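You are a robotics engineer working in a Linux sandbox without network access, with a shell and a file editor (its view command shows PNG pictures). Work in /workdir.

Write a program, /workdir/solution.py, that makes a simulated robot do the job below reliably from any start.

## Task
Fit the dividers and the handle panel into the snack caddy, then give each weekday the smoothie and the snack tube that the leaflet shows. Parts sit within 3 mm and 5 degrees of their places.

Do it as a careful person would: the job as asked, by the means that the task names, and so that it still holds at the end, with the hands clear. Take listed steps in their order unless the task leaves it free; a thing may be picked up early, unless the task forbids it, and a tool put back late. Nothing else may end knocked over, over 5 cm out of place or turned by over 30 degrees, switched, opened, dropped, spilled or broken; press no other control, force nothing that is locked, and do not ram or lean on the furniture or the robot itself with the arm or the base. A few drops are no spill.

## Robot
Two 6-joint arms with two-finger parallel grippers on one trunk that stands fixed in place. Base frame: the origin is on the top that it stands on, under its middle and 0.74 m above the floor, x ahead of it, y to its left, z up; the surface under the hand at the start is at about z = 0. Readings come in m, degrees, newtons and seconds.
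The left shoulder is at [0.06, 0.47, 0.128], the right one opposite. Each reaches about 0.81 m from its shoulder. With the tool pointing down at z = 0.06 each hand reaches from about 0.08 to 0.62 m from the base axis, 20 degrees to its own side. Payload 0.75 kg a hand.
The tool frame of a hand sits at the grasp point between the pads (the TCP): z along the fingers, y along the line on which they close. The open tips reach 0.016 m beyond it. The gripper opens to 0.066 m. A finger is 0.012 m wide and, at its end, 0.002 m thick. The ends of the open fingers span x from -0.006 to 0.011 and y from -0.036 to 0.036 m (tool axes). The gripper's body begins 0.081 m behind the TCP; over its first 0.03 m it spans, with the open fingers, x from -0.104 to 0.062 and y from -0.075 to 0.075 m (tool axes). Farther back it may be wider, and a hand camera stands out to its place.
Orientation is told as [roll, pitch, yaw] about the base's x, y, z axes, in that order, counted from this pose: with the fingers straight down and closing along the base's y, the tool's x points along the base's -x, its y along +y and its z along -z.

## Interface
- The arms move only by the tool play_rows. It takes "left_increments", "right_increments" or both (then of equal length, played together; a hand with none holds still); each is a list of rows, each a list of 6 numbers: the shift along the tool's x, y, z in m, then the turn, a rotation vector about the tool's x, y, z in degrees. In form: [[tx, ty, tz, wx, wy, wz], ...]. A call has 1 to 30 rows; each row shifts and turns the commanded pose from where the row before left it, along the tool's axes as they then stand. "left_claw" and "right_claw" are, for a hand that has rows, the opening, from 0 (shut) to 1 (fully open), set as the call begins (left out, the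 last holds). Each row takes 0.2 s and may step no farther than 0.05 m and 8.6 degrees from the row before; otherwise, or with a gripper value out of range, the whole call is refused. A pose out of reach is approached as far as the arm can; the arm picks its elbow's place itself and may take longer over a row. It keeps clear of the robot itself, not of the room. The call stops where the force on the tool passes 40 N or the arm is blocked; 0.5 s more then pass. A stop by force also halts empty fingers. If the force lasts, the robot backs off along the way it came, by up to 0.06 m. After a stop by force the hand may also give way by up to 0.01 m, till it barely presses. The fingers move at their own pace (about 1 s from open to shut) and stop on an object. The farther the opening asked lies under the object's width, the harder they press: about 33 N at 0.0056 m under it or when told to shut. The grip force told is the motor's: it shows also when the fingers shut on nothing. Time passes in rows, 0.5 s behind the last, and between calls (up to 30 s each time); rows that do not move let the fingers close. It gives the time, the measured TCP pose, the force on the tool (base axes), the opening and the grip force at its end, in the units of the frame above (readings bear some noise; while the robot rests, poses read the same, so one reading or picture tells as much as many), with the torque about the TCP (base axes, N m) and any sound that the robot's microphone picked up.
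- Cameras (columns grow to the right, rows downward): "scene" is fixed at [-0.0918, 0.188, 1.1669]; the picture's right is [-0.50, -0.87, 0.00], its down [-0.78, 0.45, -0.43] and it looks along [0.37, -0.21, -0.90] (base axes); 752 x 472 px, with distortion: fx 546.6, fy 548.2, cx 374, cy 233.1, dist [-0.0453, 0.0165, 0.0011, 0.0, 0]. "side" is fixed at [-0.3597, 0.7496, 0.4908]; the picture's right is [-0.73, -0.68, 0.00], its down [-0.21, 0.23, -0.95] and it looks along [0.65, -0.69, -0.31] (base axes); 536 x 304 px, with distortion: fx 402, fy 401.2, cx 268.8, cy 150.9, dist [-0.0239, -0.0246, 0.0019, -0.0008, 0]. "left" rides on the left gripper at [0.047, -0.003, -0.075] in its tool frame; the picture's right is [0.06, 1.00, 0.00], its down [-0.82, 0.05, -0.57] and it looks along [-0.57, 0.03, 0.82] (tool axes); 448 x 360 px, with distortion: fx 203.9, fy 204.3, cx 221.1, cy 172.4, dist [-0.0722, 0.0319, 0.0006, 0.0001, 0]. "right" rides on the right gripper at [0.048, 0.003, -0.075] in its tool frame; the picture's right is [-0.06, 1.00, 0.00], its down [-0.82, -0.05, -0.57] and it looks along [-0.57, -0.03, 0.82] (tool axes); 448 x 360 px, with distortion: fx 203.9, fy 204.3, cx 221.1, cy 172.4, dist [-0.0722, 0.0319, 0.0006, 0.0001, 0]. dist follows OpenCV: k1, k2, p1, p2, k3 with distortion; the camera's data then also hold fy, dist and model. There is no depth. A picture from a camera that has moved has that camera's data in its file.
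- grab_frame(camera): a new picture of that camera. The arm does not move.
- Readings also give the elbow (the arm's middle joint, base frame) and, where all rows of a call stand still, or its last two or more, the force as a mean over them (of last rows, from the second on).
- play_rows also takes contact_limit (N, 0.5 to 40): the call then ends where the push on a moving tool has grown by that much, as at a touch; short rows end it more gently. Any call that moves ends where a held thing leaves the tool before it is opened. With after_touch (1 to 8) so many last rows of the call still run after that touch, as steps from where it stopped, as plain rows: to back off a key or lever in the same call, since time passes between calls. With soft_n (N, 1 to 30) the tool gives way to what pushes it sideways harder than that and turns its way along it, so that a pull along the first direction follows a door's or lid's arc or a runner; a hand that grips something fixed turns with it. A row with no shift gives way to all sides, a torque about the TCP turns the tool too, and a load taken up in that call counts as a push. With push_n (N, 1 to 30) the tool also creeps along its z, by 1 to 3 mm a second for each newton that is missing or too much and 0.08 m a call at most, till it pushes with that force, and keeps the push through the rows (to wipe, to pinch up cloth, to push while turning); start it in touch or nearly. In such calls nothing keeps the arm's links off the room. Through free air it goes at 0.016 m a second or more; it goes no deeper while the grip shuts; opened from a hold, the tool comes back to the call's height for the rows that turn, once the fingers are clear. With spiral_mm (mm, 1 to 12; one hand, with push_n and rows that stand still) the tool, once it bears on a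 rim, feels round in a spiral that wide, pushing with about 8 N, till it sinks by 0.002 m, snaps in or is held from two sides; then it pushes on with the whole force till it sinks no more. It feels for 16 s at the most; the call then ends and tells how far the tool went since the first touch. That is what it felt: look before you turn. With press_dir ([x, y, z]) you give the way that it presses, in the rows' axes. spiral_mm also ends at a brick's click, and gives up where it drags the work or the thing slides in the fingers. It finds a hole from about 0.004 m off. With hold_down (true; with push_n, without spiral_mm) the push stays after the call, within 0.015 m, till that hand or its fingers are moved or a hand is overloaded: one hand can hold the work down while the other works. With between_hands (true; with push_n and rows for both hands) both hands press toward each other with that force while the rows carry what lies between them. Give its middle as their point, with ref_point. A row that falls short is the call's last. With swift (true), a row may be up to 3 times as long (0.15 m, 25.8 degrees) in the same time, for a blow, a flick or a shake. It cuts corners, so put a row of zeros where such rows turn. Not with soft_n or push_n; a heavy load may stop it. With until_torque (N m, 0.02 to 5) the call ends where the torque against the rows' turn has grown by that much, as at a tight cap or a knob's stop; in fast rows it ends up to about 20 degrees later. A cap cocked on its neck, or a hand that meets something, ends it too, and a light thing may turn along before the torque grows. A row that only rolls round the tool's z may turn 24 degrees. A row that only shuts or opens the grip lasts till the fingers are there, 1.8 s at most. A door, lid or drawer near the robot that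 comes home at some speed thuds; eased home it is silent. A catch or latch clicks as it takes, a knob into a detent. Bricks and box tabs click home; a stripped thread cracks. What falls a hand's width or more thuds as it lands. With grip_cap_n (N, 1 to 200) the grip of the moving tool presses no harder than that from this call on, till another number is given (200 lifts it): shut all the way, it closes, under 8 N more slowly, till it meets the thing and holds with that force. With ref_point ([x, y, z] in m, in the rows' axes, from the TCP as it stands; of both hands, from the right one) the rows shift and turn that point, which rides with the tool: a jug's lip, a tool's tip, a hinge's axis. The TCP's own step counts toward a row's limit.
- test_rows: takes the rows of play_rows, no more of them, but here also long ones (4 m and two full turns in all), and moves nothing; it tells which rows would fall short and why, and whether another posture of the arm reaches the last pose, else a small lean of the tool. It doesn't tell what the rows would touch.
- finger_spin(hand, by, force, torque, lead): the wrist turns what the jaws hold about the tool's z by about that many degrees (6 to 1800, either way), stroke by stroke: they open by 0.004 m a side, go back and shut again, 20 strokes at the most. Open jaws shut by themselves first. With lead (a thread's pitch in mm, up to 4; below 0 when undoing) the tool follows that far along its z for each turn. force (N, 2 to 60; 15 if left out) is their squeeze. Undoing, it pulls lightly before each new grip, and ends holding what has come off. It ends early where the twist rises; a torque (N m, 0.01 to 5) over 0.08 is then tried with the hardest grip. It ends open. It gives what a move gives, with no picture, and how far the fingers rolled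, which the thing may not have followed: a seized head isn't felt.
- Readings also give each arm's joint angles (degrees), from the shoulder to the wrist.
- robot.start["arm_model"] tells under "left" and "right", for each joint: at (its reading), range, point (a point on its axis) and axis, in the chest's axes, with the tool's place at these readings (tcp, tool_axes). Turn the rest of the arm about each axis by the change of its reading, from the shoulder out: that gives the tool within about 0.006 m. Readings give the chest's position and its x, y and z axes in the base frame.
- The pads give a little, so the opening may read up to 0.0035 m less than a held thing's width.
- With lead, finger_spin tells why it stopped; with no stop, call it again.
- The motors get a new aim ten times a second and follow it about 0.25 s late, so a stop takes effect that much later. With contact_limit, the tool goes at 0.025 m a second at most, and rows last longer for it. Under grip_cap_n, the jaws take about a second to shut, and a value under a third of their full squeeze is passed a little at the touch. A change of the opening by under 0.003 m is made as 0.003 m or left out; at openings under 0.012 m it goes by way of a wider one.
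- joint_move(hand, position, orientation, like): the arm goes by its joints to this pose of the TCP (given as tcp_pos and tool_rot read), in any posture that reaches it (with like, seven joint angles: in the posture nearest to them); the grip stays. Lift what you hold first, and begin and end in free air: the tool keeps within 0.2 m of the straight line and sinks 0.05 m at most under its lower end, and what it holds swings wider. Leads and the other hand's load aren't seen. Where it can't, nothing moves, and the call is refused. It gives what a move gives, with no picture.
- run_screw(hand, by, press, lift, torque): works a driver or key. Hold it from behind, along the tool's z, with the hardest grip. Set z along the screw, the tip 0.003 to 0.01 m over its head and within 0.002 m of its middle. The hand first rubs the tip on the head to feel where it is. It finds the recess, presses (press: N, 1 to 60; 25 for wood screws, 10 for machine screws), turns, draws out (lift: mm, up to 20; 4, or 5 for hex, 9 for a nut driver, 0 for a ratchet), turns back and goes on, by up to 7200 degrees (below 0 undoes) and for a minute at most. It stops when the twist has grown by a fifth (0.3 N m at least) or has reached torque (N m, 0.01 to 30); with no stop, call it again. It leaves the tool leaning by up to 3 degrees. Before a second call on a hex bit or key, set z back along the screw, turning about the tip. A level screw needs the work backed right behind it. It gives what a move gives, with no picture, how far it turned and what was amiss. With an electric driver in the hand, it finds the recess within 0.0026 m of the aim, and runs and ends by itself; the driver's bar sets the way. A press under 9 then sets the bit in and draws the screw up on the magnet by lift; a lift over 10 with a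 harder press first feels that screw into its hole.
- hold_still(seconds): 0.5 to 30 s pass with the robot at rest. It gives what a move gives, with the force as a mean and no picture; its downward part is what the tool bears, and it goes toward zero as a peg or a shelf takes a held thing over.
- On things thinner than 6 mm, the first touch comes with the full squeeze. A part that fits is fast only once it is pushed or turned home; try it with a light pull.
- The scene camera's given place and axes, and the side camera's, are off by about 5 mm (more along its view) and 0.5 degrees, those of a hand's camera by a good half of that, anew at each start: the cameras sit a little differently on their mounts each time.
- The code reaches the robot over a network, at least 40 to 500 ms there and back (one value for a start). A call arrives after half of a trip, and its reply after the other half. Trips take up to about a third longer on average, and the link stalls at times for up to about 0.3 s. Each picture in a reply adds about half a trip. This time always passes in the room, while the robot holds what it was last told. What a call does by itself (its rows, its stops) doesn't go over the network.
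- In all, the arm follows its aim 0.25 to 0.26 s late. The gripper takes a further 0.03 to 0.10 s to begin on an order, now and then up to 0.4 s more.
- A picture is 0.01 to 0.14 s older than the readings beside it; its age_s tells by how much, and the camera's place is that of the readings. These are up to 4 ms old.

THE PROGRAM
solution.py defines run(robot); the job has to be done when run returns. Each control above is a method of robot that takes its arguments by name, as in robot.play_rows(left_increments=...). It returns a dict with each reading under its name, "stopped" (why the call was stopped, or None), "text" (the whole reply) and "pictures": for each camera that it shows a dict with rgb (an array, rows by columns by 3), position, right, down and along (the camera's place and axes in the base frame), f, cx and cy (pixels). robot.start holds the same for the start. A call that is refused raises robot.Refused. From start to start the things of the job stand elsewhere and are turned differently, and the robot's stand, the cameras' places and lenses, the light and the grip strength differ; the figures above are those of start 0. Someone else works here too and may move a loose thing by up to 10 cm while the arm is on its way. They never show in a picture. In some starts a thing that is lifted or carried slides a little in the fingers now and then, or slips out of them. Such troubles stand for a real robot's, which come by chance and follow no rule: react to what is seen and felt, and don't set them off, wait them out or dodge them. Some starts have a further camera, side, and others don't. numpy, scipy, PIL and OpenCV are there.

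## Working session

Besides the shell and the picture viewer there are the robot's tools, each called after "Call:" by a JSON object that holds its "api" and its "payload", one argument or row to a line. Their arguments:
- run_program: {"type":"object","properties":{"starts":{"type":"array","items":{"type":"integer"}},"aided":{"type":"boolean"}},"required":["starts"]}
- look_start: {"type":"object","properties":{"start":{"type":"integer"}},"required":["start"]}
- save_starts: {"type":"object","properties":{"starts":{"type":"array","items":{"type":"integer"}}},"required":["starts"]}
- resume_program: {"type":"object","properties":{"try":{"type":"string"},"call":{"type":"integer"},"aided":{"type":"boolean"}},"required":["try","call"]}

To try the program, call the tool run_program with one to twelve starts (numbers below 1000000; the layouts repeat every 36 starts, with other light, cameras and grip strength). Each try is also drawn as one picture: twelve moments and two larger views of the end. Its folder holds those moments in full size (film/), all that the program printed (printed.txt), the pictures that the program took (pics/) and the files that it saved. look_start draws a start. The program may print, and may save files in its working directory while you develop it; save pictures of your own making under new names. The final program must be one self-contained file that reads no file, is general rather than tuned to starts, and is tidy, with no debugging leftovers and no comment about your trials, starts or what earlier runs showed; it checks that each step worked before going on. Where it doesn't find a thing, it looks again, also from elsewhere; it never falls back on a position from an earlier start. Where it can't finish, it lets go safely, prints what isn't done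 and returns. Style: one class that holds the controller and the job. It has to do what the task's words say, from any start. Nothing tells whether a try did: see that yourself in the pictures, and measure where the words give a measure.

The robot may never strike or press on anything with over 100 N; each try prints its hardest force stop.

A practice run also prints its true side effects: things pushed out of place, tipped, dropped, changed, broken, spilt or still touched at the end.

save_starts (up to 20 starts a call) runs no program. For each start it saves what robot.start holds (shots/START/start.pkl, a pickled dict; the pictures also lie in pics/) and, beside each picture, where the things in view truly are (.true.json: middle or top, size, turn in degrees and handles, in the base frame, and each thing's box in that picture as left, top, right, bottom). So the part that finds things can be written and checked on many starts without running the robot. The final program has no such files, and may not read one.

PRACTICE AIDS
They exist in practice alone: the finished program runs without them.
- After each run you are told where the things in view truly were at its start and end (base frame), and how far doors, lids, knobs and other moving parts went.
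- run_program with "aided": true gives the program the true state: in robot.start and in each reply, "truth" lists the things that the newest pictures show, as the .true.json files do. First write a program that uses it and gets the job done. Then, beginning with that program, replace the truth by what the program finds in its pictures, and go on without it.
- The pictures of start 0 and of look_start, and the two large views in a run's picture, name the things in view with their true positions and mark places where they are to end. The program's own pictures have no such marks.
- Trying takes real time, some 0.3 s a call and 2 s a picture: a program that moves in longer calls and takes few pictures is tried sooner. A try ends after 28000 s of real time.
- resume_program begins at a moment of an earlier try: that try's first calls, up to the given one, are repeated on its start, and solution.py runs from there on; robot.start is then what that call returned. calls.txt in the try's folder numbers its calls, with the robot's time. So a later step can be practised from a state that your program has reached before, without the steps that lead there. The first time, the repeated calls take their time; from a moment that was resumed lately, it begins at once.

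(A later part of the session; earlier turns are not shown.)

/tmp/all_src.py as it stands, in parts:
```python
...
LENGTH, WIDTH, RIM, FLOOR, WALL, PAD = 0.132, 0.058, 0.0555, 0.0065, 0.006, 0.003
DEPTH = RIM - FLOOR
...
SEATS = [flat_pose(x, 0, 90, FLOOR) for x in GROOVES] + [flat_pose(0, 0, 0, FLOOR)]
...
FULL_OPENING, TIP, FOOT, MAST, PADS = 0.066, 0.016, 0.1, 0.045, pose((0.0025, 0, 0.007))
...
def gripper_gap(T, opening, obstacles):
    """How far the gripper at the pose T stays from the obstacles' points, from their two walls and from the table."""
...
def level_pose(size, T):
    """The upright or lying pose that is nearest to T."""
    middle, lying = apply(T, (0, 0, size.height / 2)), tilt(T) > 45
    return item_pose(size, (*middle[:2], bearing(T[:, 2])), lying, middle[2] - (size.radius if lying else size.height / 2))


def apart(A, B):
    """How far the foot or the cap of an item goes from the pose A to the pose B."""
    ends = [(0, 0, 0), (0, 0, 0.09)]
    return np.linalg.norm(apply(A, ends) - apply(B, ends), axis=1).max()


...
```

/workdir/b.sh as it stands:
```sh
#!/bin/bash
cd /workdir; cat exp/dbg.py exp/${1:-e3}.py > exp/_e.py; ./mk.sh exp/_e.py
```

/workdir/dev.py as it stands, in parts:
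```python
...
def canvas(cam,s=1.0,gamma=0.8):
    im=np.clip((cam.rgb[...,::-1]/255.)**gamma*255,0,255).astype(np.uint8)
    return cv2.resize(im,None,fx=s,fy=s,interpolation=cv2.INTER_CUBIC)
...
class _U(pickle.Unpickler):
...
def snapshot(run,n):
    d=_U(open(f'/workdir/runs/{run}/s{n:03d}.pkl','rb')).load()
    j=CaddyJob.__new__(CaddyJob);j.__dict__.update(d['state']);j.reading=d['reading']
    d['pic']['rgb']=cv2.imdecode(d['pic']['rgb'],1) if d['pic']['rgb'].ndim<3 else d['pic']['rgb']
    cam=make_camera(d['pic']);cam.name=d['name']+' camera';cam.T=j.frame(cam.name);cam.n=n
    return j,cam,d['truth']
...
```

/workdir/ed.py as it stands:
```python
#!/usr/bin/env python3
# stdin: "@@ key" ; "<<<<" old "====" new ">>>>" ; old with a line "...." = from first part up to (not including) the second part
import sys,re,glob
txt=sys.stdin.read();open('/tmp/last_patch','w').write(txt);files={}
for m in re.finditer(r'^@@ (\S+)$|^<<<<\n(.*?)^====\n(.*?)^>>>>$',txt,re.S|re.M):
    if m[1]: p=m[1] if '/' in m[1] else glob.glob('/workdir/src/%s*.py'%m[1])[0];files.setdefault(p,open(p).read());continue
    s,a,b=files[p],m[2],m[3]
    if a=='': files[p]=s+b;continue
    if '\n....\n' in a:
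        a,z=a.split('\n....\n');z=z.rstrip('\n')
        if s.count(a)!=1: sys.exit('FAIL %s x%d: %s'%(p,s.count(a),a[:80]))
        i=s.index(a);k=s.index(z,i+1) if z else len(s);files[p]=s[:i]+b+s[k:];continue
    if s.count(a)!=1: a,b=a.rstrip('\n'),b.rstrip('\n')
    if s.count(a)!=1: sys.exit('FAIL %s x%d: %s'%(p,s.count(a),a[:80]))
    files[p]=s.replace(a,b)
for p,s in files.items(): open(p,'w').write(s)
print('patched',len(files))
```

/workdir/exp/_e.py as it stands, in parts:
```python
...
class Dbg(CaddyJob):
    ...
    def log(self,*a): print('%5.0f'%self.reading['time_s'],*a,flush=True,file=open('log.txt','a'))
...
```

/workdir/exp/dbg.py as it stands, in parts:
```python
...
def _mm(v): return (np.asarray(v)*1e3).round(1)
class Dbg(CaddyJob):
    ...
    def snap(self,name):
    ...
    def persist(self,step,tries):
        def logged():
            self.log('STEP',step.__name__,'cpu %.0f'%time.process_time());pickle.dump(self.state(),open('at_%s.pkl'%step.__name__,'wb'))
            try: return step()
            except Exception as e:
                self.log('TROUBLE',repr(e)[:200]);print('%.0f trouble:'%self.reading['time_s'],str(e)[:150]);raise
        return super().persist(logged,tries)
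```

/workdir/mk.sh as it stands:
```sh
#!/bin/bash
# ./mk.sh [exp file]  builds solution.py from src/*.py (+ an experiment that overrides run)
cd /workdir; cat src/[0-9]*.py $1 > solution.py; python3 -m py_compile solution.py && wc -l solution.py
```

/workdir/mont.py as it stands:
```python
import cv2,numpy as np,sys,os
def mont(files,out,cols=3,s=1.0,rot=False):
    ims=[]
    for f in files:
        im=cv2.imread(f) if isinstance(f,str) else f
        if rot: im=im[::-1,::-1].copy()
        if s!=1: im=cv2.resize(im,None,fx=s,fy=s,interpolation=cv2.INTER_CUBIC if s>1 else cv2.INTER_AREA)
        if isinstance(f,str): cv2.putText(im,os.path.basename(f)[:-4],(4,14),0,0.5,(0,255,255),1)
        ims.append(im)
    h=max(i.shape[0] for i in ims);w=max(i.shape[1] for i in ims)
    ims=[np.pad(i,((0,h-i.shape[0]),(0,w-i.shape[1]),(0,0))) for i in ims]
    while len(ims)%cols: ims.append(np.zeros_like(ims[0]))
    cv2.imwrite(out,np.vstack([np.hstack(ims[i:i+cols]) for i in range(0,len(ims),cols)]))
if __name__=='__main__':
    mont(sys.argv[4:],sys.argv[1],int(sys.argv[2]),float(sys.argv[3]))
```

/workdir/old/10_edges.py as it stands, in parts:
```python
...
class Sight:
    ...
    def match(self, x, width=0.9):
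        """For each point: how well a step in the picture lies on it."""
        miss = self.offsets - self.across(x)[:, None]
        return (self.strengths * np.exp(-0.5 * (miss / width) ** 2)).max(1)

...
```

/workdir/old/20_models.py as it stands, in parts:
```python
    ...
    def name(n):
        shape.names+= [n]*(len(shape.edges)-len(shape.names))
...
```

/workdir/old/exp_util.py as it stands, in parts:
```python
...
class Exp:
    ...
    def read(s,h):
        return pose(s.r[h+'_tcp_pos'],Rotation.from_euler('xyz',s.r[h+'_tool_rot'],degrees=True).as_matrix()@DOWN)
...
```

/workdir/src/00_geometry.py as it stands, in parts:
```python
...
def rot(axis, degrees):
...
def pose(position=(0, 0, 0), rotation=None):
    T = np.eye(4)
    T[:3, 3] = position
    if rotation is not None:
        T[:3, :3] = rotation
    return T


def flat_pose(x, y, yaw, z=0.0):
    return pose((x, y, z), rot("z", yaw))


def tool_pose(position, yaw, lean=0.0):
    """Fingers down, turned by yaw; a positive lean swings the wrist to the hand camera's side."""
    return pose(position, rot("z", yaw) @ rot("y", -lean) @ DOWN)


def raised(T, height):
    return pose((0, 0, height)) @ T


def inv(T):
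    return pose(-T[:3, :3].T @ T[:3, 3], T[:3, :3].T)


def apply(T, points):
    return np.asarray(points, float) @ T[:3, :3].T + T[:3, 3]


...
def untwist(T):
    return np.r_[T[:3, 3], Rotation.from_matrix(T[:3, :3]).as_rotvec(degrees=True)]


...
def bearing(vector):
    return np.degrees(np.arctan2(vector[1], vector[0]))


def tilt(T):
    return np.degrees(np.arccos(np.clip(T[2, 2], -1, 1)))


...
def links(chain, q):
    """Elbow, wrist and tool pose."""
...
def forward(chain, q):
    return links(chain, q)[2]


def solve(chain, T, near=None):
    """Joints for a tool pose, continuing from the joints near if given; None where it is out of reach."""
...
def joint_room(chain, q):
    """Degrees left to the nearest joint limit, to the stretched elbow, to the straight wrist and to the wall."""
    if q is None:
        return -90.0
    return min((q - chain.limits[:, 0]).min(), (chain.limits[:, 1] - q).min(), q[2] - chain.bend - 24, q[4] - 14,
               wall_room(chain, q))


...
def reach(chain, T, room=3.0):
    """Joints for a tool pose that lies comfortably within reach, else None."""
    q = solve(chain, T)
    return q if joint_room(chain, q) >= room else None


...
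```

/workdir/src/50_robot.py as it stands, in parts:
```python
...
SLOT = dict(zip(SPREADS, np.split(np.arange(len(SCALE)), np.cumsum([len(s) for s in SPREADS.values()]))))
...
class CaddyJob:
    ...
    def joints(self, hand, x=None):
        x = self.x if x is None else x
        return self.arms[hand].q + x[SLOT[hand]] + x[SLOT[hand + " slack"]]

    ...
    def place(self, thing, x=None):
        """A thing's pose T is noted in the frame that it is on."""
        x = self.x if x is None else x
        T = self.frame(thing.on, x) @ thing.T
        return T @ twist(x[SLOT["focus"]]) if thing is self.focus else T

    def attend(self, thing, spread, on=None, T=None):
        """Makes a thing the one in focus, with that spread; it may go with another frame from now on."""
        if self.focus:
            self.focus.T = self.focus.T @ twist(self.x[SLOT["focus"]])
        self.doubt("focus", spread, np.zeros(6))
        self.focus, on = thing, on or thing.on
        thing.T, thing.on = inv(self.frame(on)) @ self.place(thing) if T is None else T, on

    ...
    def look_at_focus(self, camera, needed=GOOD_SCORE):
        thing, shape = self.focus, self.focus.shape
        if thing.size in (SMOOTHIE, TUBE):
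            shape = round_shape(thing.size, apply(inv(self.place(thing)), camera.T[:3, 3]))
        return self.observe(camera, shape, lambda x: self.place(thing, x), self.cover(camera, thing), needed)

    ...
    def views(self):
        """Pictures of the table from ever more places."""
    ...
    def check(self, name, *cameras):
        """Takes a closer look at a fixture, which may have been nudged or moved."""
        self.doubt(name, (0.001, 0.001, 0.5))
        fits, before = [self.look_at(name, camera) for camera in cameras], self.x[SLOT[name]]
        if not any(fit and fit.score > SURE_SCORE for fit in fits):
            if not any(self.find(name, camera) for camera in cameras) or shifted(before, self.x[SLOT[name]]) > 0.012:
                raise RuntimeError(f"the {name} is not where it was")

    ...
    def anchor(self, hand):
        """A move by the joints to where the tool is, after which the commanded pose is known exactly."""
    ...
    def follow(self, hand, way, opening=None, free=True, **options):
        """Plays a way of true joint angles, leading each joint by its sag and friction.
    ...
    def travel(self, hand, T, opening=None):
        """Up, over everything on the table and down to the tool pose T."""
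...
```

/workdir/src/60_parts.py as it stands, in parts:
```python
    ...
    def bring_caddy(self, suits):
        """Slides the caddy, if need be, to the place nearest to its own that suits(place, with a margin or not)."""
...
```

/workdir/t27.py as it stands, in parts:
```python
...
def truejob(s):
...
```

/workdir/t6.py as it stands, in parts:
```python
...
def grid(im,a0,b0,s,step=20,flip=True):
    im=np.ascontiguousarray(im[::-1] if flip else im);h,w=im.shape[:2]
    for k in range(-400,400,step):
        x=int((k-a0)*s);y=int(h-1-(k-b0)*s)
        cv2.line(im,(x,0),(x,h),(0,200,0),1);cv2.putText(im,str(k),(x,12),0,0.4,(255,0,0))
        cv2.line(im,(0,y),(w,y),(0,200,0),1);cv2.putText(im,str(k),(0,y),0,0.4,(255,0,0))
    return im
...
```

```bash
cd /workdir && ls runs/016_start22/film; cat > t36.py <<'E'
exec(open("dev.py").read())
for n in (137,138,141,142):
    j,cam,tr=snapshot('016_start22',n);a=j.arms['right']
    e,w,T=links(a.chain,j.joints('right'));print(n,a.q.round(0),e,w,T[:3,3],T[:3,0],T[:3,2])
print([(i.name,i.T[:3,3],i.T[:3,2]) for i in j.items if i.on=='base'])
ims=[canvas(snapshot('016_start22',n)[1],1.2) for n in (137,142)]
sc=canvas(snapshot('016_start22',140)[1],1.43)[:,:1076]
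cv2.imwrite('v/a.png',np.vstack([np.hstack(ims)[:,:1075],sc[250:,:1075]]))
E
python3 t36.py
```

```text
00_0s.png
01_36s.png
02_118s.png
03_253s.png
04_472s.png
05_654s.png
06_904s.png
07_993s.png
08_1135s.png
09_1177s.png
10_1255s.png
11_1293s.png
137 [115. -23. 155. -38.  82. 141.] [ 0.085 -0.525  0.428] [-0.006 -0.325  0.224] [ 0.139 -0.355  0.09 ] [-0.658  0.127 -0.742] [ 0.726 -0.153 -0.671]
138 [115. -23. 155. -38.  82. 141.] [ 0.085 -0.525  0.428] [-0.005 -0.325  0.224] [ 0.14  -0.355  0.09 ] [-0.659  0.126 -0.742] [ 0.726 -0.151 -0.671]
141 [108. -28. 154. -34.  77. -48.] [ 0.086 -0.555  0.421] [ 0.015 -0.324  0.243] [ 0.134 -0.35   0.085] [ 0.774 -0.167  0.611] [ 0.597 -0.129 -0.792]
142 [108. -28. 154. -34.  77. -48.] [ 0.087 -0.555  0.421] [ 0.015 -0.324  0.243] [ 0.133 -0.35   0.084] [ 0.778 -0.168  0.606] [ 0.592 -0.126 -0.796]
[('apricot tube', array([ 0.195, -0.364,  0.021]), array([-0.975,  0.223,  0.   ])), ('raisin tube', array([ 0.193, -0.308,  0.019]), array([-0.999, -0.048,  0.   ]))]
```

View /workdir/v/a.png

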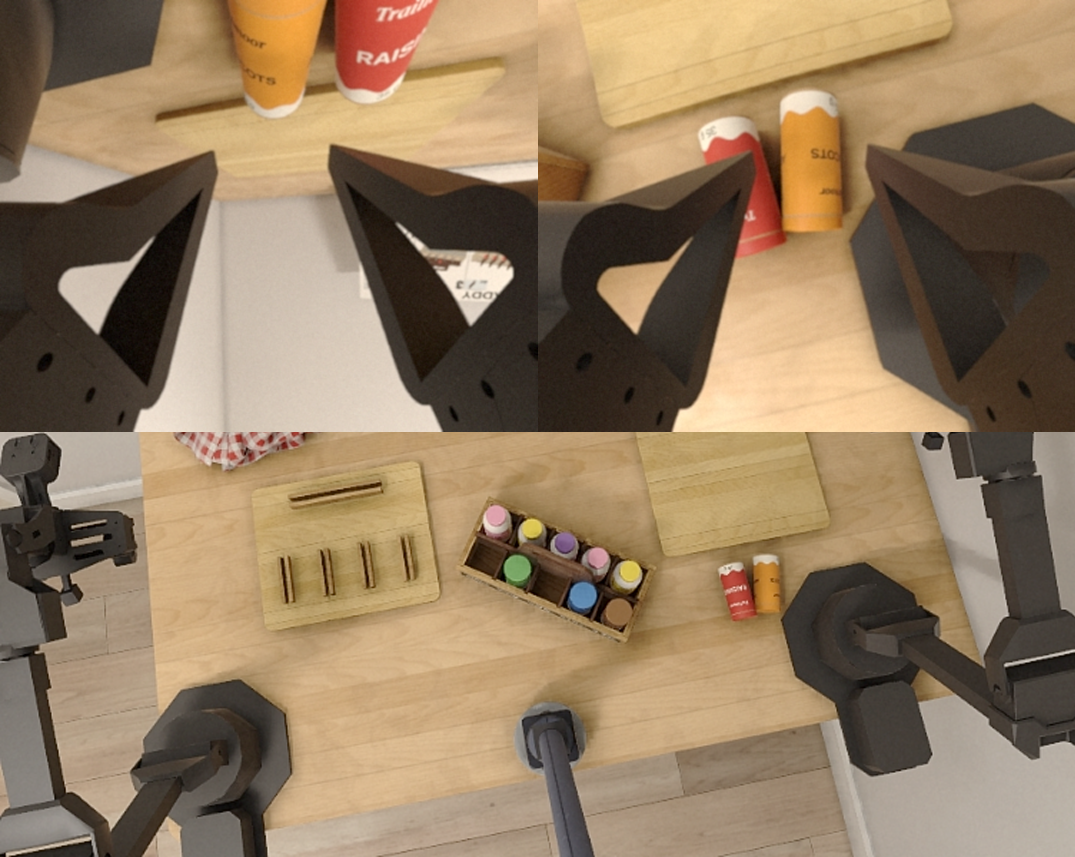

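```bash
cd /workdir && cat > exp/e4.py <<'E'
def run(robot):
    j=Dbg(robot);hand='right';arm=j.arms[hand];rng=np.random.default_rng(1)
    j.anchor(hand);j.travel(hand,tool_pose((0.2,-0.25,0.25),55,0));j.anchor(hand)
    out=[];t0=time.time()
    while len(out)<700:
        r,a=rng.uniform(0.1,0.26),rng.uniform(0,125)
        p=arm.chain.shoulder*(1,1,0)+r*rot('z',a)[:,0]+(0,0,rng.choice([0.025,0.05,0.09,0.11]))
        T=tool_pose(p,rng.uniform(-180,180),rng.uniform(-50,50))
        q=reach(arm.chain,T,4)
        if q is None: continue
        way=[forward(arm.chain,k) for k in np.linspace(arm.q,solve(arm.chain,raised(T,.12)) if reach(arm.chain,raised(T,.12)) is not None else q,4)[1:]]+[T]
        rows=[untwist(inv(A)@B).tolist() for A,B in zip([arm.command]+way,way)]
        try: res=robot.test_rows(right_increments=rows)
        except robot.Refused as e: res={'text':'REF '+str(e)}
        out.append((T,q,{k:v for k,v in res.items() if k!='pictures'}))
        if len(out)<3: print(str(out[-1][2])[:500])
    pickle.dump((arm.chain,out),open('tests.pkl','wb'))
E
./b.sh e4
```

```text
1911 solution.py
```

Call:
{"api": "run_program", "payload": {
  "starts": [22]
}}

```text
start 22: the program ran to its end; ended at 314 s after 703 calls; force stops 0; side effects: none; picture: runs/017_start22/film.png
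truly, at the start (base frame, m): snack caddy middle [0.234, -0.045, 0.028], turned -124.0 degrees; divider middle [0.293, 0.342, 0.034], turned 0.0 degrees; divider middle [0.293, 0.282, 0.034], turned 0.0 degrees; divider middle [0.293, 0.222, 0.034], turned 0.0 degrees; divider middle [0.293, 0.162, 0.034], turned 0.0 degrees; handle panel middle [0.408, 0.252, 0.072], turned -90.0 degrees; strawberry smoothie middle [0.433, -0.181, 0.05], turned -46.0 degrees; mango smoothie middle [0.304, -0.255, 0.059], turned 136.0 degrees; blueberry smoothie middle [0.37, -0.247, 0.059], turned -14.0 degrees; strawberry smoothie middle [0.438, -0.554, 0.019], turned 2.0 degrees; mango smoothie middle [0.513, -0.295, 0.02], turned -87.0 degrees; raisin tube middle [0.153, -0.31, 0.018], turned 92.0 degrees; pistachio tube middle [0.325, -0.409, 0.05], turned -175.0 degrees; apricot tube middle [0.157, -0.356, 0.018], turned -104.0 degrees; cashew tube middle [0.343, -0.327, 0.05], turned -179.0 degrees; almond tube middle [0.238, -0.248, 0.05], turned -92.0 degrees
truly, at the end (base frame, m): snack caddy middle [0.234, -0.045, 0.028], turned -124.0 degrees; divider middle [0.293, 0.342, 0.034], turned 0.0 degrees; divider middle [0.293, 0.282, 0.034], turned 0.0 degrees; divider middle [0.293, 0.222, 0.034], turned 0.0 degrees; divider middle [0.293, 0.162, 0.034], turned 0.0 degrees; handle panel middle [0.408, 0.252, 0.072], turned -90.0 degrees; strawberry smoothie middle [0.433, -0.181, 0.05], turned -46.0 degrees; mango smoothie middle [0.304, -0.255, 0.059], turned 136.0 degrees; blueberry smoothie middle [0.37, -0.247, 0.059], turned -14.0 degrees; strawberry smoothie middle [0.438, -0.554, 0.019], turned 2.0 degrees; mango smoothie middle [0.513, -0.295, 0.02], turned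 -87.0 degrees; raisin tube middle [0.153, -0.31, 0.018], turned 92.0 degrees; pistachio tube middle [0.325, -0.409, 0.05], turned -175.0 degrees; apricot tube middle [0.157, -0.356, 0.018], turned -104.0 degrees; cashew tube middle [0.343, -0.327, 0.05], turned -179.0 degrees; almond tube middle [0.238, -0.248, 0.05], turned -92.0 degrees
{'stopped': None, 'text': 'every row is in reach', 'every row is in reach': ''}
{'stopped': None, 'text': 'every row is in reach', 'every row is in reach': ''}
```

```bash
cd /workdir && cat > t37.py <<'E'
exec(open("dev.py").read())
import re,collections
chain,out=_U(open('runs/017_start22/tests.pkl','rb')).load()
c=collections.Counter(re.sub(r'[-\d.]+','#',o[2]['text'])[:260] for o in out)
for k,v in c.most_common(12): print(v,k)
print([o[2]['text'] for o in out if 'every' not in o[2]['text']][:2])
E
python3 t37.py
```

```text
502 every row is in reach
99 right hand would fall short: row # (row #: the arm would meet the robot's body; short by # m and # degrees; no clear posture reaches the last pose from here)
93 right hand would fall short: row # (row #: the arm would meet the robot's body; short by # m and # degrees; no clear posture reaches the last pose from here; it does with the tool turned by [#, #, #] degrees about the base axes)
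2 right hand would fall short: row # (row #: the arm would meet the robot's body; short by # m and # degrees; another posture of the arm reaches the last pose)
2 right hand would fall short: row #, #, # (row #: the arm would meet the robot's body; short by # m and # degrees; no clear posture reaches the last pose from here)
2 right hand would fall short: row #, # (row #: the arm would meet the robot's body; short by # m and # degrees; no clear posture reaches the last pose from here)
["right hand would fall short: row 4 (row 4: the arm would meet the robot's body; short by 0.077 m and 0.0 degrees; no clear posture reaches the last pose from here)", "right hand would fall short: row 4 (row 4: the arm would meet the robot's body; short by 0.08 m and 0.0 degrees; no clear posture reaches the last pose from here)"]
```

```bash
cd /workdir && cat >> t37.py <<'E'
import matplotlib;matplotlib.use('Agg');import matplotlib.pyplot as plt
fig,ax=plt.subplots(2,3,figsize=(13,8));ax=ax.ravel()
D=[]
for T,q,r in out:
    m=re.match(r'right hand would fall short: row 4 \(.*?short by ([\d.]+) m',r['text'])
    if m and reach(chain,raised(T,.12)) is not None and float(m[1])<.115: D.append((raised(T,float(m[1])),1))
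    elif 'every' in r['text']: D.append((T,0))
pickle.dump((chain,D),open('/tmp/D.pkl','wb'))
for a,z in zip(ax,(0.0,-.04,-.08,-.12,-.16,-.2)):
    for k,c in((0,'g'),(1,'r')):
        P=np.array([apply(T,(0,0,z))-chain.shoulder*(1,1,0) for T,b in D if b==k]);a.plot(np.hypot(P[:,0],P[:,1]),P[:,2],c+'.',ms=4)
    a.set_title('z=%g'%z);a.set_aspect(1);a.grid();a.set_xlim(.05,.3)
plt.tight_layout();plt.savefig('v/a.png',dpi=75)
E
python3 t37.py >/dev/null
```

```text
Traceback (most recent call last):
  File "/workdir/t37.py", line 7, in <module>
    import matplotlib;matplotlib.use('Agg');import matplotlib.pyplot as plt
    ^^^^^^^^^^^^^^^^^
ModuleNotFoundError: No module named 'matplotlib'
```

View /workdir/v/a.png

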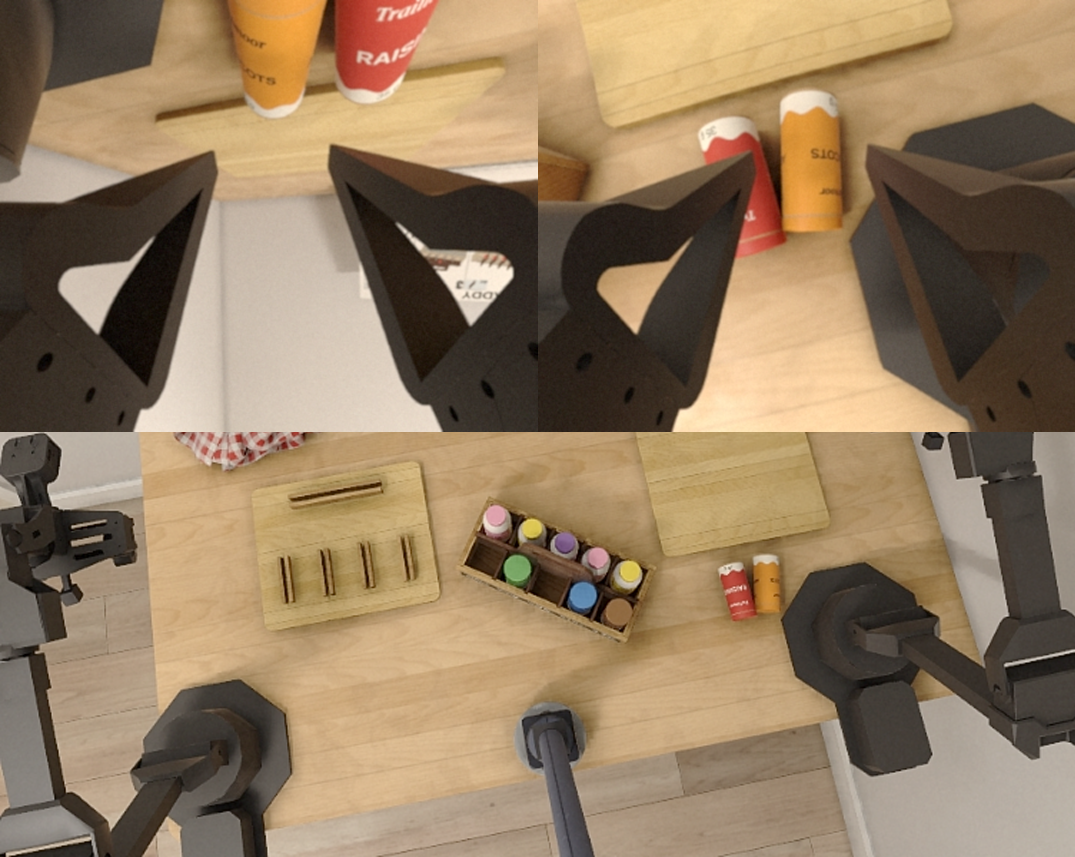

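```bash
cd /workdir && sed -i '/matplotlib/d; /^fig/d; /^for a,z in zip/,$d' t37.py && python3 t37.py >/dev/null; cat > t38.py <<'E'
exec(open("dev.py").read())
from scipy.optimize import least_squares
chain,D=_U(open('/tmp/D.pkl','rb')).load()
Ts=np.array([T for T,b in D]);B=np.array([b for T,b in D])==1;print(B.sum(),len(B))
S=chain.shoulder*(1,1,0)
def clear(p,Ts=Ts):
    top=p[0];out=[]
    for x,y,z,r in p[1:].reshape(-1,4):
        for s in (-1,1):
            P=Ts[:,:3,:3]@np.array([x,s*y,z])+Ts[:,:3,3]-S
            out.append(np.hypot(np.hypot(P[:,0],P[:,1]),np.maximum(P[:,2]-top,0))-r)
    return np.min(out,0)
def res(p):
    c=clear(p);return np.where(B,c,np.minimum(c,0))
rng=np.random.default_rng(0)
for n in (1,2,3,4):
    best=None
    for k in range(25):
        p0=np.r_[rng.uniform(.02,.15),np.c_[rng.uniform(-.08,.04,n),rng.uniform(0,.06,n),rng.uniform(-.18,0,n),rng.uniform(.08,.16,n)].ravel()]
        r=least_squares(res,p0,loss='soft_l1',f_scale=.003)
        if best is None or r.cost<best.cost: best=r
    c=clear(best.x);print(n,best.x[0].round(3),best.x[1:].reshape(-1,4).round(3).tolist(),'bnd',np.percentile(c[B]*1e3,[2,16,50,84,98,100]).round(1),'free<0',(c[~B]<0).sum(),(c[~B].min()*1e3).round(1))
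E
python3 t38.py
```

```text
193 695
1 0.014 [[-0.006, 0.005, -0.051, 0.185]] bnd [-17.9  -9.3   1.4  14.7  40.6  47.9] free<0 35 -18.0
2 0.02 [[-0.028, 0.0, -0.138, 0.197], [-0.001, 0.019, -0.033, 0.162]] bnd [-13.7  -8.3   0.9  12.   40.2  47.9] free<0 28 -11.7
3 0.026 [[0.009, -0.017, -0.006, 0.134], [-0.028, -0.0, -0.137, 0.193], [-0.002, 0.028, -0.043, 0.158]] bnd [-12.   -7.1   1.   11.1  41.8  49.2] free<0 24 -10.9
4 0.02 [[0.002, 0.031, -0.052, 0.162], [-0.079, 0.021, -0.126, 0.143], [0.003, 0.023, -0.018, 0.148], [-0.067, 0.0, -0.054, 0.137]] bnd [-15.5  -7.6   0.8  10.7  41.   50.5] free<0 27 -12.8
```

```bash
cd /workdir && cat > t38.py <<'E'
exec(open("dev.py").read())
from scipy.optimize import least_squares
chain,out=_U(open('runs/017_start22/tests.pkl','rb')).load()
Ts=np.array([o[0] for o in out]);B=np.array(['every' not in o[2]['text'] for o in out]);S=chain.shoulder*(1,1,0)
Q=np.array([o[1] for o in out])
def clear(p,nb):
    out=[]
    for k,(cz,h,R) in enumerate(p[:3*nb].reshape(-1,3)):
      for x,y,z,r in p[3*nb:].reshape(-1,4):
        for s in (-1,1):
            P=Ts[:,:3,:3]@np.array([x,s*y,z])+Ts[:,:3,3]-S
            out.append(np.hypot(np.maximum(np.hypot(P[:,0],P[:,1])-abs(h),0),np.maximum(P[:,2]-cz,0))-r-(R if k else 0))
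    return np.min(out,0)
rng=np.random.default_rng(0)
for nb,n in ((1,1),(1,2),(1,3),(2,2),(2,3)):
    best=None
    for k in range(20):
        p0=np.r_[np.c_[rng.uniform(.0,.15,nb),rng.uniform(0,.1,nb),rng.uniform(-.02,.02,nb)].ravel(),np.c_[rng.uniform(-.08,.04,n),rng.uniform(0,.06,n),rng.uniform(-.18,0,n),rng.uniform(.05,.12,n)].ravel()]
        r=least_squares(lambda p:np.logaddexp(0,clear(p,nb)*np.where(B,1,-1)/.002),p0,loss='soft_l1',max_nfev=60)
        if best is None or r.cost<best.cost: best=r
    c=clear(best.x,nb);print(best.x[:3*nb].round(3),best.x[3*nb:].reshape(-1,4).round(3).tolist(),'wrong',np.sort(c[(c<0)!=B]*1e3).round(0))
E
python3 t38.py
```

```text
[0.058 0.061 0.01 ] [[-0.007, 0.0, -0.066, 0.122]] wrong [-21. -16. -15. -14. -14. -11.  -9.  -8.  -8.  -7.  -4.  -4.  -3.  -3.  -3.  -3.  -3.  -2.  -1.  -1.  -1.  -0.   1.   1.   2.   2.   2.   3.   3.   3.   5.   6.   6.   7.   7.   7.   8.   9.  10.
  15.  18.  18.  20.]
[0.068 0.076 0.012] [[0.003, 0.019, -0.035, 0.077], [-0.022, 0.001, -0.111, 0.108]] wrong [-9. -7. -6. -5. -4. -4. -4. -4. -3. -2. -1. -1. -0. -0.  0.  0.  0.  0.  0.  1.  1.  2.  3.  3.  3.  4.  5.  8.  8. 10. 11.]
[0.065 0.075 0.   ] [[0.001, 0.013, -0.028, 0.077], [0.003, 0.03, -0.063, 0.078], [-0.051, 0.0, -0.109, 0.089]] wrong [-8. -7. -5. -3. -3. -3. -2. -1. -1. -1. -1. -0.  0.  0.  1.  1.  1.  1.  1.  7.  8.  9.  9. 10.]
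[0.123 0.02  0.02  0.065 0.078 0.011] [[0.004, -0.027, -0.022, 0.055], [-0.015, -0.0, -0.111, 0.101]] wrong [-9. -7. -5. -4. -3. -3. -3. -2. -2. -1. -1. -1. -0.  0.  0.  1.  2.  2.  2.  2.  3.  3.  5.  6.  7.  9.]
[ 0.143  0.     0.013  0.072  0.089 -0.008] [[0.0, 0.025, -0.008, 0.053], [-0.019, -0.0, -0.112, 0.105], [0.018, 0.044, -0.045, 0.05]] wrong [-2. -1. -1. -1. -0. -0. -0.  0.  0.  1.  2.  2.  3. 10.]
```

```bash
cd /workdir && cat t27.py; ls /tmp/job*.pkl | wc -l
```

```text
# kinematic dry run of the filling on true layouts
from dev import *
import dev
PLANK=dict(zip([(x,0.026) for x in (-.1,-.05,0,.05,.1)],['strawberry smoothie','mango smoothie','blueberry smoothie','strawberry smoothie','mango smoothie']))
PLANK.update(zip([(x,-0.026) for x in (-.1,-.05,0,.05,.1)],['raisin tube','pistachio tube','apricot tube','cashew tube','almond tube']))
def truejob(s):
    j=CaddyJob.__new__(CaddyJob);j.__dict__.update(dev._U(open(f'/tmp/job{s}.pkl','rb')).load());tr=truth(s)
    for a in j.arms.values(): a.chain.wall=j.x[SLOT['table']][1]-0.6
    cad=[t for t in tr if 'caddy' in t['name']][0];j.x[SLOT['caddy']]=(*cad['centre'][:2],cad['yaw'])
    if s==14: j.x[SLOT['board']]=(0.333,-0.348,0)
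    old=j.items;j.items=[];j.focus=None;used=set()
    for cell in CELLS:
        n=PLANK[cell];size=SMOOTHIE if 'smoo' in n else TUBE
        k,t=next((k,t) for k,t in enumerate(tr) if t['name']==n and k not in used);used.add(k)
        ly=t['tilt']>45;c=t['centre']
        T=item_pose(size,(c[0],c[1],t['yaw']-90),ly,c[2]-(size.radius if ly else size.height/2))
        j.items.append(Record(name=n,size=size,shape=round_shape(size),on='base',T=T,cell=cell,missed=[],moved=False))
    return j
if __name__=='__main__':
  for s in map(int,sys.argv[1:]):
    j=truejob(s);t0=time.time()
    for p,seat in zip(j.parts,SEATS): p.on,p.T='caddy',seat
    out=[]
    for n in range(30):
        todo=[i for i in j.items if i.on!='caddy']
        if not todo: break
        it,mv=j.choose_move()
        if not mv: out.append('STUCK '+str([i.name[:3] for i in todo]));break
        a,b,g=mv
        out.append('%s%s%d:%.0f/%.0f%s'%(it.name[:3],'' if a.hand=='right' else 'L',a.grip.lean,a.gap*1e3,b.gap*1e3,'' if g.cell else '>%s(%.2f,%.2f)'%('ly' if tilt(g.T)>45 else 'up',*g.T[:2,3])))
        it.moved=True;it.on,it.T=('caddy',pose((*it.cell,FLOOR))) if g.cell else ('base',g.T)
    print(s,'%.0fs'%(time.time()-t0),' '.join(out),flush=True)
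36
```

```bash
cd /workdir && ./ed.py <<'E'
@@ 00
<<<<
def give(chain, q):
====
def foot_room(chain, T):
    """Millimetres left till the robot holds a hand off its own foot; balls stand for the hand."""
    x, y, z = (apply(T, HAND_BALLS[:, :3]) - chain.shoulder * (1, 1, 0)).T
    to_column = np.hypot(np.hypot(x, y), np.maximum(z - 0.143, 0))
    to_plate = np.hypot(np.maximum(np.hypot(x, y) - 0.089, 0), np.maximum(z - 0.072, 0)) + 0.008
    return 1000 * (np.minimum(to_column, to_plate) - HAND_BALLS[:, 3]).min()


def give(chain, q):
>>>>
<<<<
    return q if joint_room(chain, q) >= room else None
====
    return q if min(joint_room(chain, q), foot_room(chain, T)) >= room else None
>>>>
<<<<
# Joints: waist, shoulder, elbow, forearm roll, wrist pitch, tool roll.

====
# Joints: waist, shoulder, elbow, forearm roll, wrist pitch, tool roll.

HAND_BALLS = np.array([(-0.019, 0, -0.112, 0.105)] + [ball for side in (-1, 1) for ball in (
    (0, side * 0.025, -0.008, 0.053), (0.018, side * 0.044, -0.045, 0.05))])


>>>>
@@ 25
<<<<
TOP_LEANS, BODY_LEANS
....
def round_shape(
====
TOP_LEANS, BODY_LEANS, LYING_LEANS = (0, 10, 20, 30), (42, 52), (70, 90, 110, 130)


def item_grips(size, lying):
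    """Ways to hold an item: the lean against its axis, the spin about it, the width held and the unspun tool pose."""
    grips = []
    for lean in sorted({sign * lean for lean in BODY_LEANS + (LYING_LEANS if lying else TOP_LEANS) for sign in (-1, 1)}):
        height, width = size.top if abs(lean) in TOP_LEANS else size.body
        T = tool_pose((0, 0, np.interp(abs(lean), (70, 130), (height, 0.025))), 0, lean) @ inv(PADS)
        spins = 180 * (lean < 0) + np.array([0, -15, 15]) if lying else range(0, 360, 15)
        grips += [Record(lean=lean, spin=flat_pose(0, 0, spin), width=width, T=T) for spin in spins]
    return grips


>>>>
@@ 50
<<<<
        self.follow(hand, way[1:] or way, **options)
====
        self.follow(hand, way[1:] or way, **options)
        if self.arms[hand].adrift:
            raise RuntimeError(f"the {hand} arm does not get to its goal")
>>>>
@@ 70
<<<<
    def stand(
....
    def cell_pose(
====
    def stand(self, item, T, least_gap, cell=False):
        """A pose in which an item may rest, with the best hold there for each hand and lean.
        With a least gap below zero, the fingers may wedge loose items aside."""
        lying, holds = tilt(T) > 45, {}
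        obstacles, firm = self.obstacles(item), self.obstacles(item, *(other for other in self.items if other.on == "base"))
        obstacles.points = obstacles.points[np.linalg.norm(obstacles.points[:, :2] - T[:2, 3], axis=1) < 0.3]
        grips = [grip for grip in item_grips(item.size, lying) if not cell or abs(grip.lean) in TOP_LEANS]
        for grip, (hand, arm) in product(grips, self.arms.items()):
            tool = T @ grip.spin @ grip.T
            q = reach(arm.chain, tool, 4)
            if q is None or reach(arm.chain, raised(tool, DEPTH + 0.01 if cell else 0.03)) is None:
                continue
            for play in (0.005,) if cell else (0.017, 0.009):
                gap = gripper_gap(tool, grip.width + play, obstacles)
                if gap > 0.005:
                    break
            if gap < least_gap - 0.002 * cell or (gap < 0 and gripper_gap(tool, grip.width + play, firm) < 0):
                continue
            worth = (min(gap * 1000, 10) + 200 * play + 0.15 * min(joint_room(arm.chain, q), foot_room(arm.chain, tool), 20)
                     - 0.04 * (180 - tilt(tool)) - 8 * abs(tool[2, 1]) * lying - 0.005 * abs(q[5]) - 0.02 * abs(q[3])
                     - 6 * sum(apart(tool, failed) < 0.02 for failed in item.failed))
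            if (hand, grip.lean) not in holds or worth > holds[hand, grip.lean].worth:
                holds[hand, grip.lean] = Record(hand=hand, grip=grip, opening=grip.width + play, worth=worth, gap=gap)
        return Record(T=T, cell=cell, holds=holds)

>>>>
<<<<
        loose.sort(key=lambda item: (len(item.missed), not item.moved))
        for most, least_gap in ((1, 0.003), (4, 0.003), (4, -0.007)):
            for item in loose:
====
        for failures, (most, least_gap) in product(sorted({len(item.failed) for item in loose}), STRICTNESS):
            for item in sorted((item for item in loose if len(item.failed) == failures), key=lambda item: not item.moved):
>>>>
<<<<
        self.travel(hand, raised(before @ hold.grip.spin @ hold.grip.T, 0.06), hold.opening)
====
        item.failed.append(before @ hold.grip.spin @ hold.grip.T)
        self.travel(hand, raised(item.failed[-1], 0.06), hold.opening)
>>>>
<<<<
        T = level_pose(item.size, self.place(item))
        better
====
        tried, T = item.failed.pop(), level_pose(item.size, self.place(item))
        better
>>>>
<<<<
        if apart(T, before) > 0.025 or not better:
====
        item.failed.append(tried)
        if apart(T, before) > 0.025 or not better:
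>>>>
<<<<
        item.moved = True
====
        item.moved = True
        item.failed.pop()
>>>>
@@ 00
<<<<
from itertools import chain as chained
====
from itertools import chain as chained, product
>>>>
@@ 50
<<<<


class CaddyJob:
====
STRICTNESS = ((1, 0.003), (4, 0.003), (4, -0.002), (4, -0.007))


class CaddyJob:
>>>>
@@ 80
<<<<
missed=[], moved=False)
====
missed=[], failed=[], moved=False)
>>>>
E
sed -i 's/missed=\[\],moved/missed=[],failed=[],moved/' t27.py; grep -n "STRICTNESS =" -B2 -A3 src/50_robot.py
(python3 t27.py $(seq 0 17) > /tmp/o1 & python3 t27.py $(seq 18 35) > /tmp/o2; wait); cat /tmp/o1 /tmp/o2 | awk '{printf "%s %s",$1,$2; for(i=3;i<=NF;i++) if($i ~ /ly|STUCK|:-|L|:[0-3]\//|| f){printf " %s",$i; if($i=="STUCK")f=1}; f=0; print ""}' | sed -E 's/\([^)]*\)//g'
```

```text
patched 5
18-MODEL_ERROR = np.array([0.0002, 0.0002, 0.0003, 0.12, 0.12, 0.08])
19-GOOD_SCORE, SURE_SCORE, EMPTY, GENTLE = 0.45, 0.58, 0.0012, 14
20:STRICTNESS = ((1, 0.003), (4, 0.003), (4, -0.002), (4, -0.007))
21-
22-
23-class CaddyJob:
0 17s str-90:22/22>ly
1 20s str90:22/22>ly aprL10:22/2
2 3s
3 9s
4 9s
5 13s str-90:22/14>ly
6 23s str-90:22/22>ly aprL10:21/2
7 5s STUCK ['blu']
8 16s bluL10:22/9
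9 15s str90:20/22>ly strL-52:22/13>up
10 36s blu90:8/12>ly bluL-52:22/13>up str-90:22/22>ly man110:15/22>ly
11 4s
12 15s str-90:22/22>ly
13 9s
14 13s str-90:22/11>ly
15 3s
16 11s aprL10:17/2
17 11s aprL10:22/2
18 20s str-90:22/10>ly aprL20:22/2
19 11s
20 13s str90:22/22>ly
21 3s
22 36s str-90:22/22>ly rai-52:3/18>up apr130:22/14>ly
23 14s str90:22/12>ly strL-52:22/13>up strL20:17/10
24 9s
25 13s str-90:22/22>ly
26 17s aprL10:14/2
27 27s str-90:22/22>ly man90:22/20>ly manL-52:22/13>up
28 3s
29 24s str-90:20/10>ly aprL10:16/2
30 8s
31 3s
32 24s str-90:22/22>ly man90:22/13>ly manL-52:10/12>up manL0:22/13
33 8s
34 11s str-90:22/13>ly
35 8s
```

```bash
cd /workdir && ./ed.py <<'E'
@@ 70
<<<<
        tried, T = item.failed.pop(), level_pose(item.size, self.place(item))
====
        item.failed.pop()
        T = level_pose(item.size, self.place(item))
>>>>
<<<<
        item.failed.append(tried)
====
>>>>
<<<<
        self.attend(item, (0.004, 0.004, 0.004, 3 if
====
        item.failed.append(T @ hold.grip.spin @ hold.grip.T)
        self.attend(item, (0.004, 0.004, 0.004, 3 if
>>>>
E
grep MOVE runs/016_start7/log.txt | grep blue | cut -c1-150; cat > t39.py <<'E'
from t27 import *
j=truejob(7)
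for p,seat in zip(j.parts,SEATS): p.on,p.T='caddy',seat
it=[i for i in j.items if i.name[:3]=='blu'][0]
for i in j.items:
    if i is not it: i.on,i.T='caddy',pose((*i.cell,FLOOR))
print(it.T[:3,3],it.T[:3,2],j.x[SLOT['leaflet']])
ob=j.obstacles(it);ob2=j.obstacles(it,'leaflet')
for g in item_grips(it.size,True):
    T=it.T@g.spin@g.T
    for h,a in j.arms.items():
        if reach(a.chain,T,4) is not None:
            gp=gripper_gap(T,g.width+.009,ob)
            if gp>-.015: print(h,g.lean,round(bearing(g.spin[:,0])),round(gp*1e3,1),round(gripper_gap(T,g.width+.009,ob2)*1e3,1),round(joint_room(a.chain,solve(a.chain,T))))
E
python3 t39.py
```

```text
patched 1
  642 MOVE blueberry smoothie right 115 gaps [-3.7 22. ] (array([ 390., -270.]), 90)
  685 MOVE blueberry smoothie right -52 gaps [22. 22.] (array([ 270., -330.]), 0)
  725 MOVE blueberry smoothie right 0 gaps [22.   5.4] cell
[ 0.462 -0.203  0.019] [0.087 0.996 0.   ] [  0.477  -0.051 -91.225]
right -130 180 -11.2 3.8 31
right -130 165 -8.4 -3.7 16
right -130 -165 -13.1 -3.7 34
right -110 180 -12.5 12.4 37
right -110 165 -6.7 0.9 17
right -110 -165 -12.1 21.3 33
right -90 180 -13.1 0.7 32
right -90 165 -10.7 -10.7 31
right -90 -165 -11.7 15.9 21
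right -70 180 -11.6 -5.2 12
right -70 165 -12.8 -12.8 24
right 70 0 -10.2 -5.2 10
right 70 -15 -12.8 -12.8 25
right 90 0 -13.1 0.7 32
right 90 -15 -12.0 -12.0 38
right 90 15 -11.7 15.1 20
right 110 0 -13.2 12.0 37
right 110 -15 -6.7 0.9 18
right 110 15 -12.1 21.3 32
right 130 0 -11.2 21.5 31
right 130 -15 -8.4 19.3 16
right 130 15 -13.0 22.0 35
```

```bash
cd /workdir && ./ed.py <<'E'
@@ 25
<<<<
def item_grips(size, lying):
....
def round_shape(
====
def item_grips(size, lying, cramped):
    """Ways to hold an item: the lean against its axis, the spin about it, the width held and the unspun tool pose.
    Where a lying item is cramped, the spin may also set the fingers off to one side, so that they roll it clear."""
    grips = []
    for lean in sorted({sign * lean for lean in BODY_LEANS + (LYING_LEANS if lying else TOP_LEANS) for sign in (-1, 1)}):
        height, width = size.top if abs(lean) in TOP_LEANS else size.body
        T = tool_pose((0, 0, np.interp(abs(lean), (70, 130), (height, 0.025))), 0, lean) @ inv(PADS)
        spins = 180 * (lean < 0) + np.array([0, -15, 15]) if lying else range(0, 360, 15)
        grips += [Record(lean=lean, spin=flat_pose(0, 0, spin) @ pose((0, offset, 0)), offset=offset, width=width, T=T)
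                  for spin in spins for offset in ((0, -0.005, 0.005) if lying and cramped else (0,))]
    return grips


>>>>
@@ 70
<<<<
        obstacles, firm = self.obstacles(item), self.obstacles(item, *(other for other in self.items if other.on == "base"))
====
        obstacles = self.obstacles(item)
        firm = self.obstacles(item, "leaflet", *(other for other in self.items if other.on == "base"))
>>>>
<<<<
item_grips(item.size, lying) if
====
item_grips(item.size, lying, least_gap < 0) if
>>>>
<<<<
                     - 6 * sum(
====
                     - 400 * abs(grip.offset) - 6 * sum(
>>>>
<<<<
        better = self.stand(item, T, min(hold.gap - 0.003, 0.001))
====
        better = self.stand(item, T, min(hold.gap - 0.003, -0.001 if hold.grip.offset else 0.001))
>>>>
E
python3 t27.py 7 22 10
```

```text
patched 2
7 13s man0:22/10 str0:14/10 str0:22/10 man0:22/10 apr20:22/13 pis10:22/3 cas10:22/3 rai20:10/9 alm-20:22/9 blu110:-7/22>ly(0.28,-0.33) blu-52:22/22>up(0.27,-0.33) blu-10:22/10
22 32s blu-10:22/11 man-10:21/10 str-10:22/10 pis-10:18/11 cas-10:22/11 alm0:22/11 str-90:22/22>ly(0.32,-0.24) str-52:20/22>up(0.27,-0.33) str10:22/22 man-52:10/22>up(0.27,-0.33) man0:22/15 rai-52:3/18>up(0.27,-0.33) rai-10:22/5 apr130:22/14>ly(0.28,-0.24) apr-52:22/18>up(0.27,-0.33) apr-10:22/2
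10 27s man0:22/10 str0:22/10 apr20:21/13 pis20:22/4 cas10:17/3 rai-20:22/12 alm0:22/12 blu90:8/12>ly(0.09,0.02) bluL-52:22/13>up(0.09,0.06) blu-10:22/10 str-90:22/22>ly(0.32,-0.24) str-52:22/22>up(0.27,-0.31) str0:22/10 man110:15/22>ly(0.33,-0.28) man-52:19/22>up(0.27,-0.31) man10:22/13
```

```bash
cd /workdir && sed -i 's/(4, -0.002), (4, -0.007))/(4, -0.002), (4, -0.007), (4, -0.012))/' src/50_robot.py && python3 - <<'E'
import re,glob,numpy as np
np.set_printoptions(precision=1,suppress=True)
P,I,tries=[],[],[]
for f in glob.glob('runs/016*/log.txt'):
    n=0;k=0
    for l in open(f):
        if 'SEAT' in l: k=0
        if 'go left 16' in l: k+=1
        if 'confirm' in l:
            v=[float(x) for x in re.findall(r'-?\d+\.\d*',l.split('confirm')[1])];n+=1
            (P if n<=5 else I).append(v)
            if n<=5: tries.append((n,k))
for A in (P,I): A=np.array(A);print(len(A),A.mean(0),A.std(0),abs(A).max(0))
print([k for n,k in tries if n<5],[k for n,k in tries if n==5])
E
grep -h foot runs/016*/log.txt | awk '{print $0}' | grep -E " (3[0-9]|4[0-9])\.[0-9]?\]" | wc -l; grep -h -c "MOVE.*cell" runs/016*/log.txt | paste -sd+ | bc
```

```text
30 [ 0.  -0.  -0.5 -0.   0.  -0. ] [0.2 0.2 0.6 0.1 0.6 0.1] [0.4 0.5 1.6 0.3 2.1 0.2]
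58 [ 0.2 -0.2  2.4 -0.2  0.1  0. ] [1.1 1.3 1.1 0.8 0.6 0. ] [3.1 3.  5.2 2.8 1.7 0. ]
[1, 1, 1, 1, 1, 1, 1, 3, 2, 1, 1, 1, 1, 1, 1, 2, 1, 1, 1, 1, 1, 2, 1, 1] [3, 4, 1, 2, 1, 1]
50bash: bc: command not found
```

```bash
cd /workdir && ./ed.py <<'E'
@@ 60
<<<<
        self.confirm(part, ("right", "left"), (0.0005
....

====
        self.confirm(part, ("right", "left"), (0.0005, 0.0005, 0.002, 0.2, 1.5, 0.2), 0.003)

    def confirm(self, thing, hands, spread, tolerance):
        """Makes sure that a thing that has been let go sits where it belongs in the caddy."""
        T = thing.T
        for cameras in chained([[self.snap(hand) for hand in hands]], ([camera] for camera in islice(self.views(), 1))):
            self.check("caddy", *cameras)
            self.attend(thing, spread)
            seen = any([self.look_at_focus(camera) for camera in cameras])
            height = self.place(thing)[2, 3] - T[2, 3]
            self.attend(thing, np.zeros(6), T=T)
            if seen and height < tolerance:
                return
        thing.on = None
        raise RuntimeError(f"a {thing.name} does not sit in its place")
>>>>
<<<<
            self.bring_caddy(self.suits_assembly)
====
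            if not part.on:
                raise RuntimeError(f"a {part.name} is lost")
            self.bring_caddy(self.suits_assembly)
>>>>
@@ 70
<<<<
(0.002, 0.002, 0.003, 2, 2, 0.01))
====
(0.002, 0.002, 0.003, 2, 2, 0.01), 0.012)
>>>>
@@ 00
<<<<
chain as chained, product
====
chain as chained, islice, product
>>>>
@@ exp/dbg.py
<<<<
        r=super().confirm(*a);self.log('  confirm',r,_mm(self.off[:3]),self.off[3:].round(1));return r
====
        super().confirm(*a);self.log('  confirmed')
>>>>
<<<<
print('%.0f trouble:'%self.reading['time_s'],str(e)[:150]);raise
====
print('%.0f'%self.reading['time_s'],re.sub(r'the (\w+) arm has stopped: stopped in|; the commanded.*','',str(e))[:100]);raise
>>>>
<<<<
import pickle, time, traceback
====
import pickle, time, traceback, re
>>>>
E
tail -22 src/60_parts.py | head -8; ./b.sh
```

```text
patched 4
                break
            self.lower_plate(part, seat, self.heights(part, seat).mean(), -0.004, 2, 0.0012)
        else:
            raise RuntimeError(f"a {part.name} does not go down in its grooves")
        self.attend(part, np.zeros(6), "caddy", seat)
        self.grip("left", 0.03)
        self.move("left", raised(self.frame("left"), 0.05))
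        self.confirm(part, ("right", "left"), (0.0005, 0.0005, 0.002, 0.2, 1.5, 0.2), 0.003)
1945 solution.py
```

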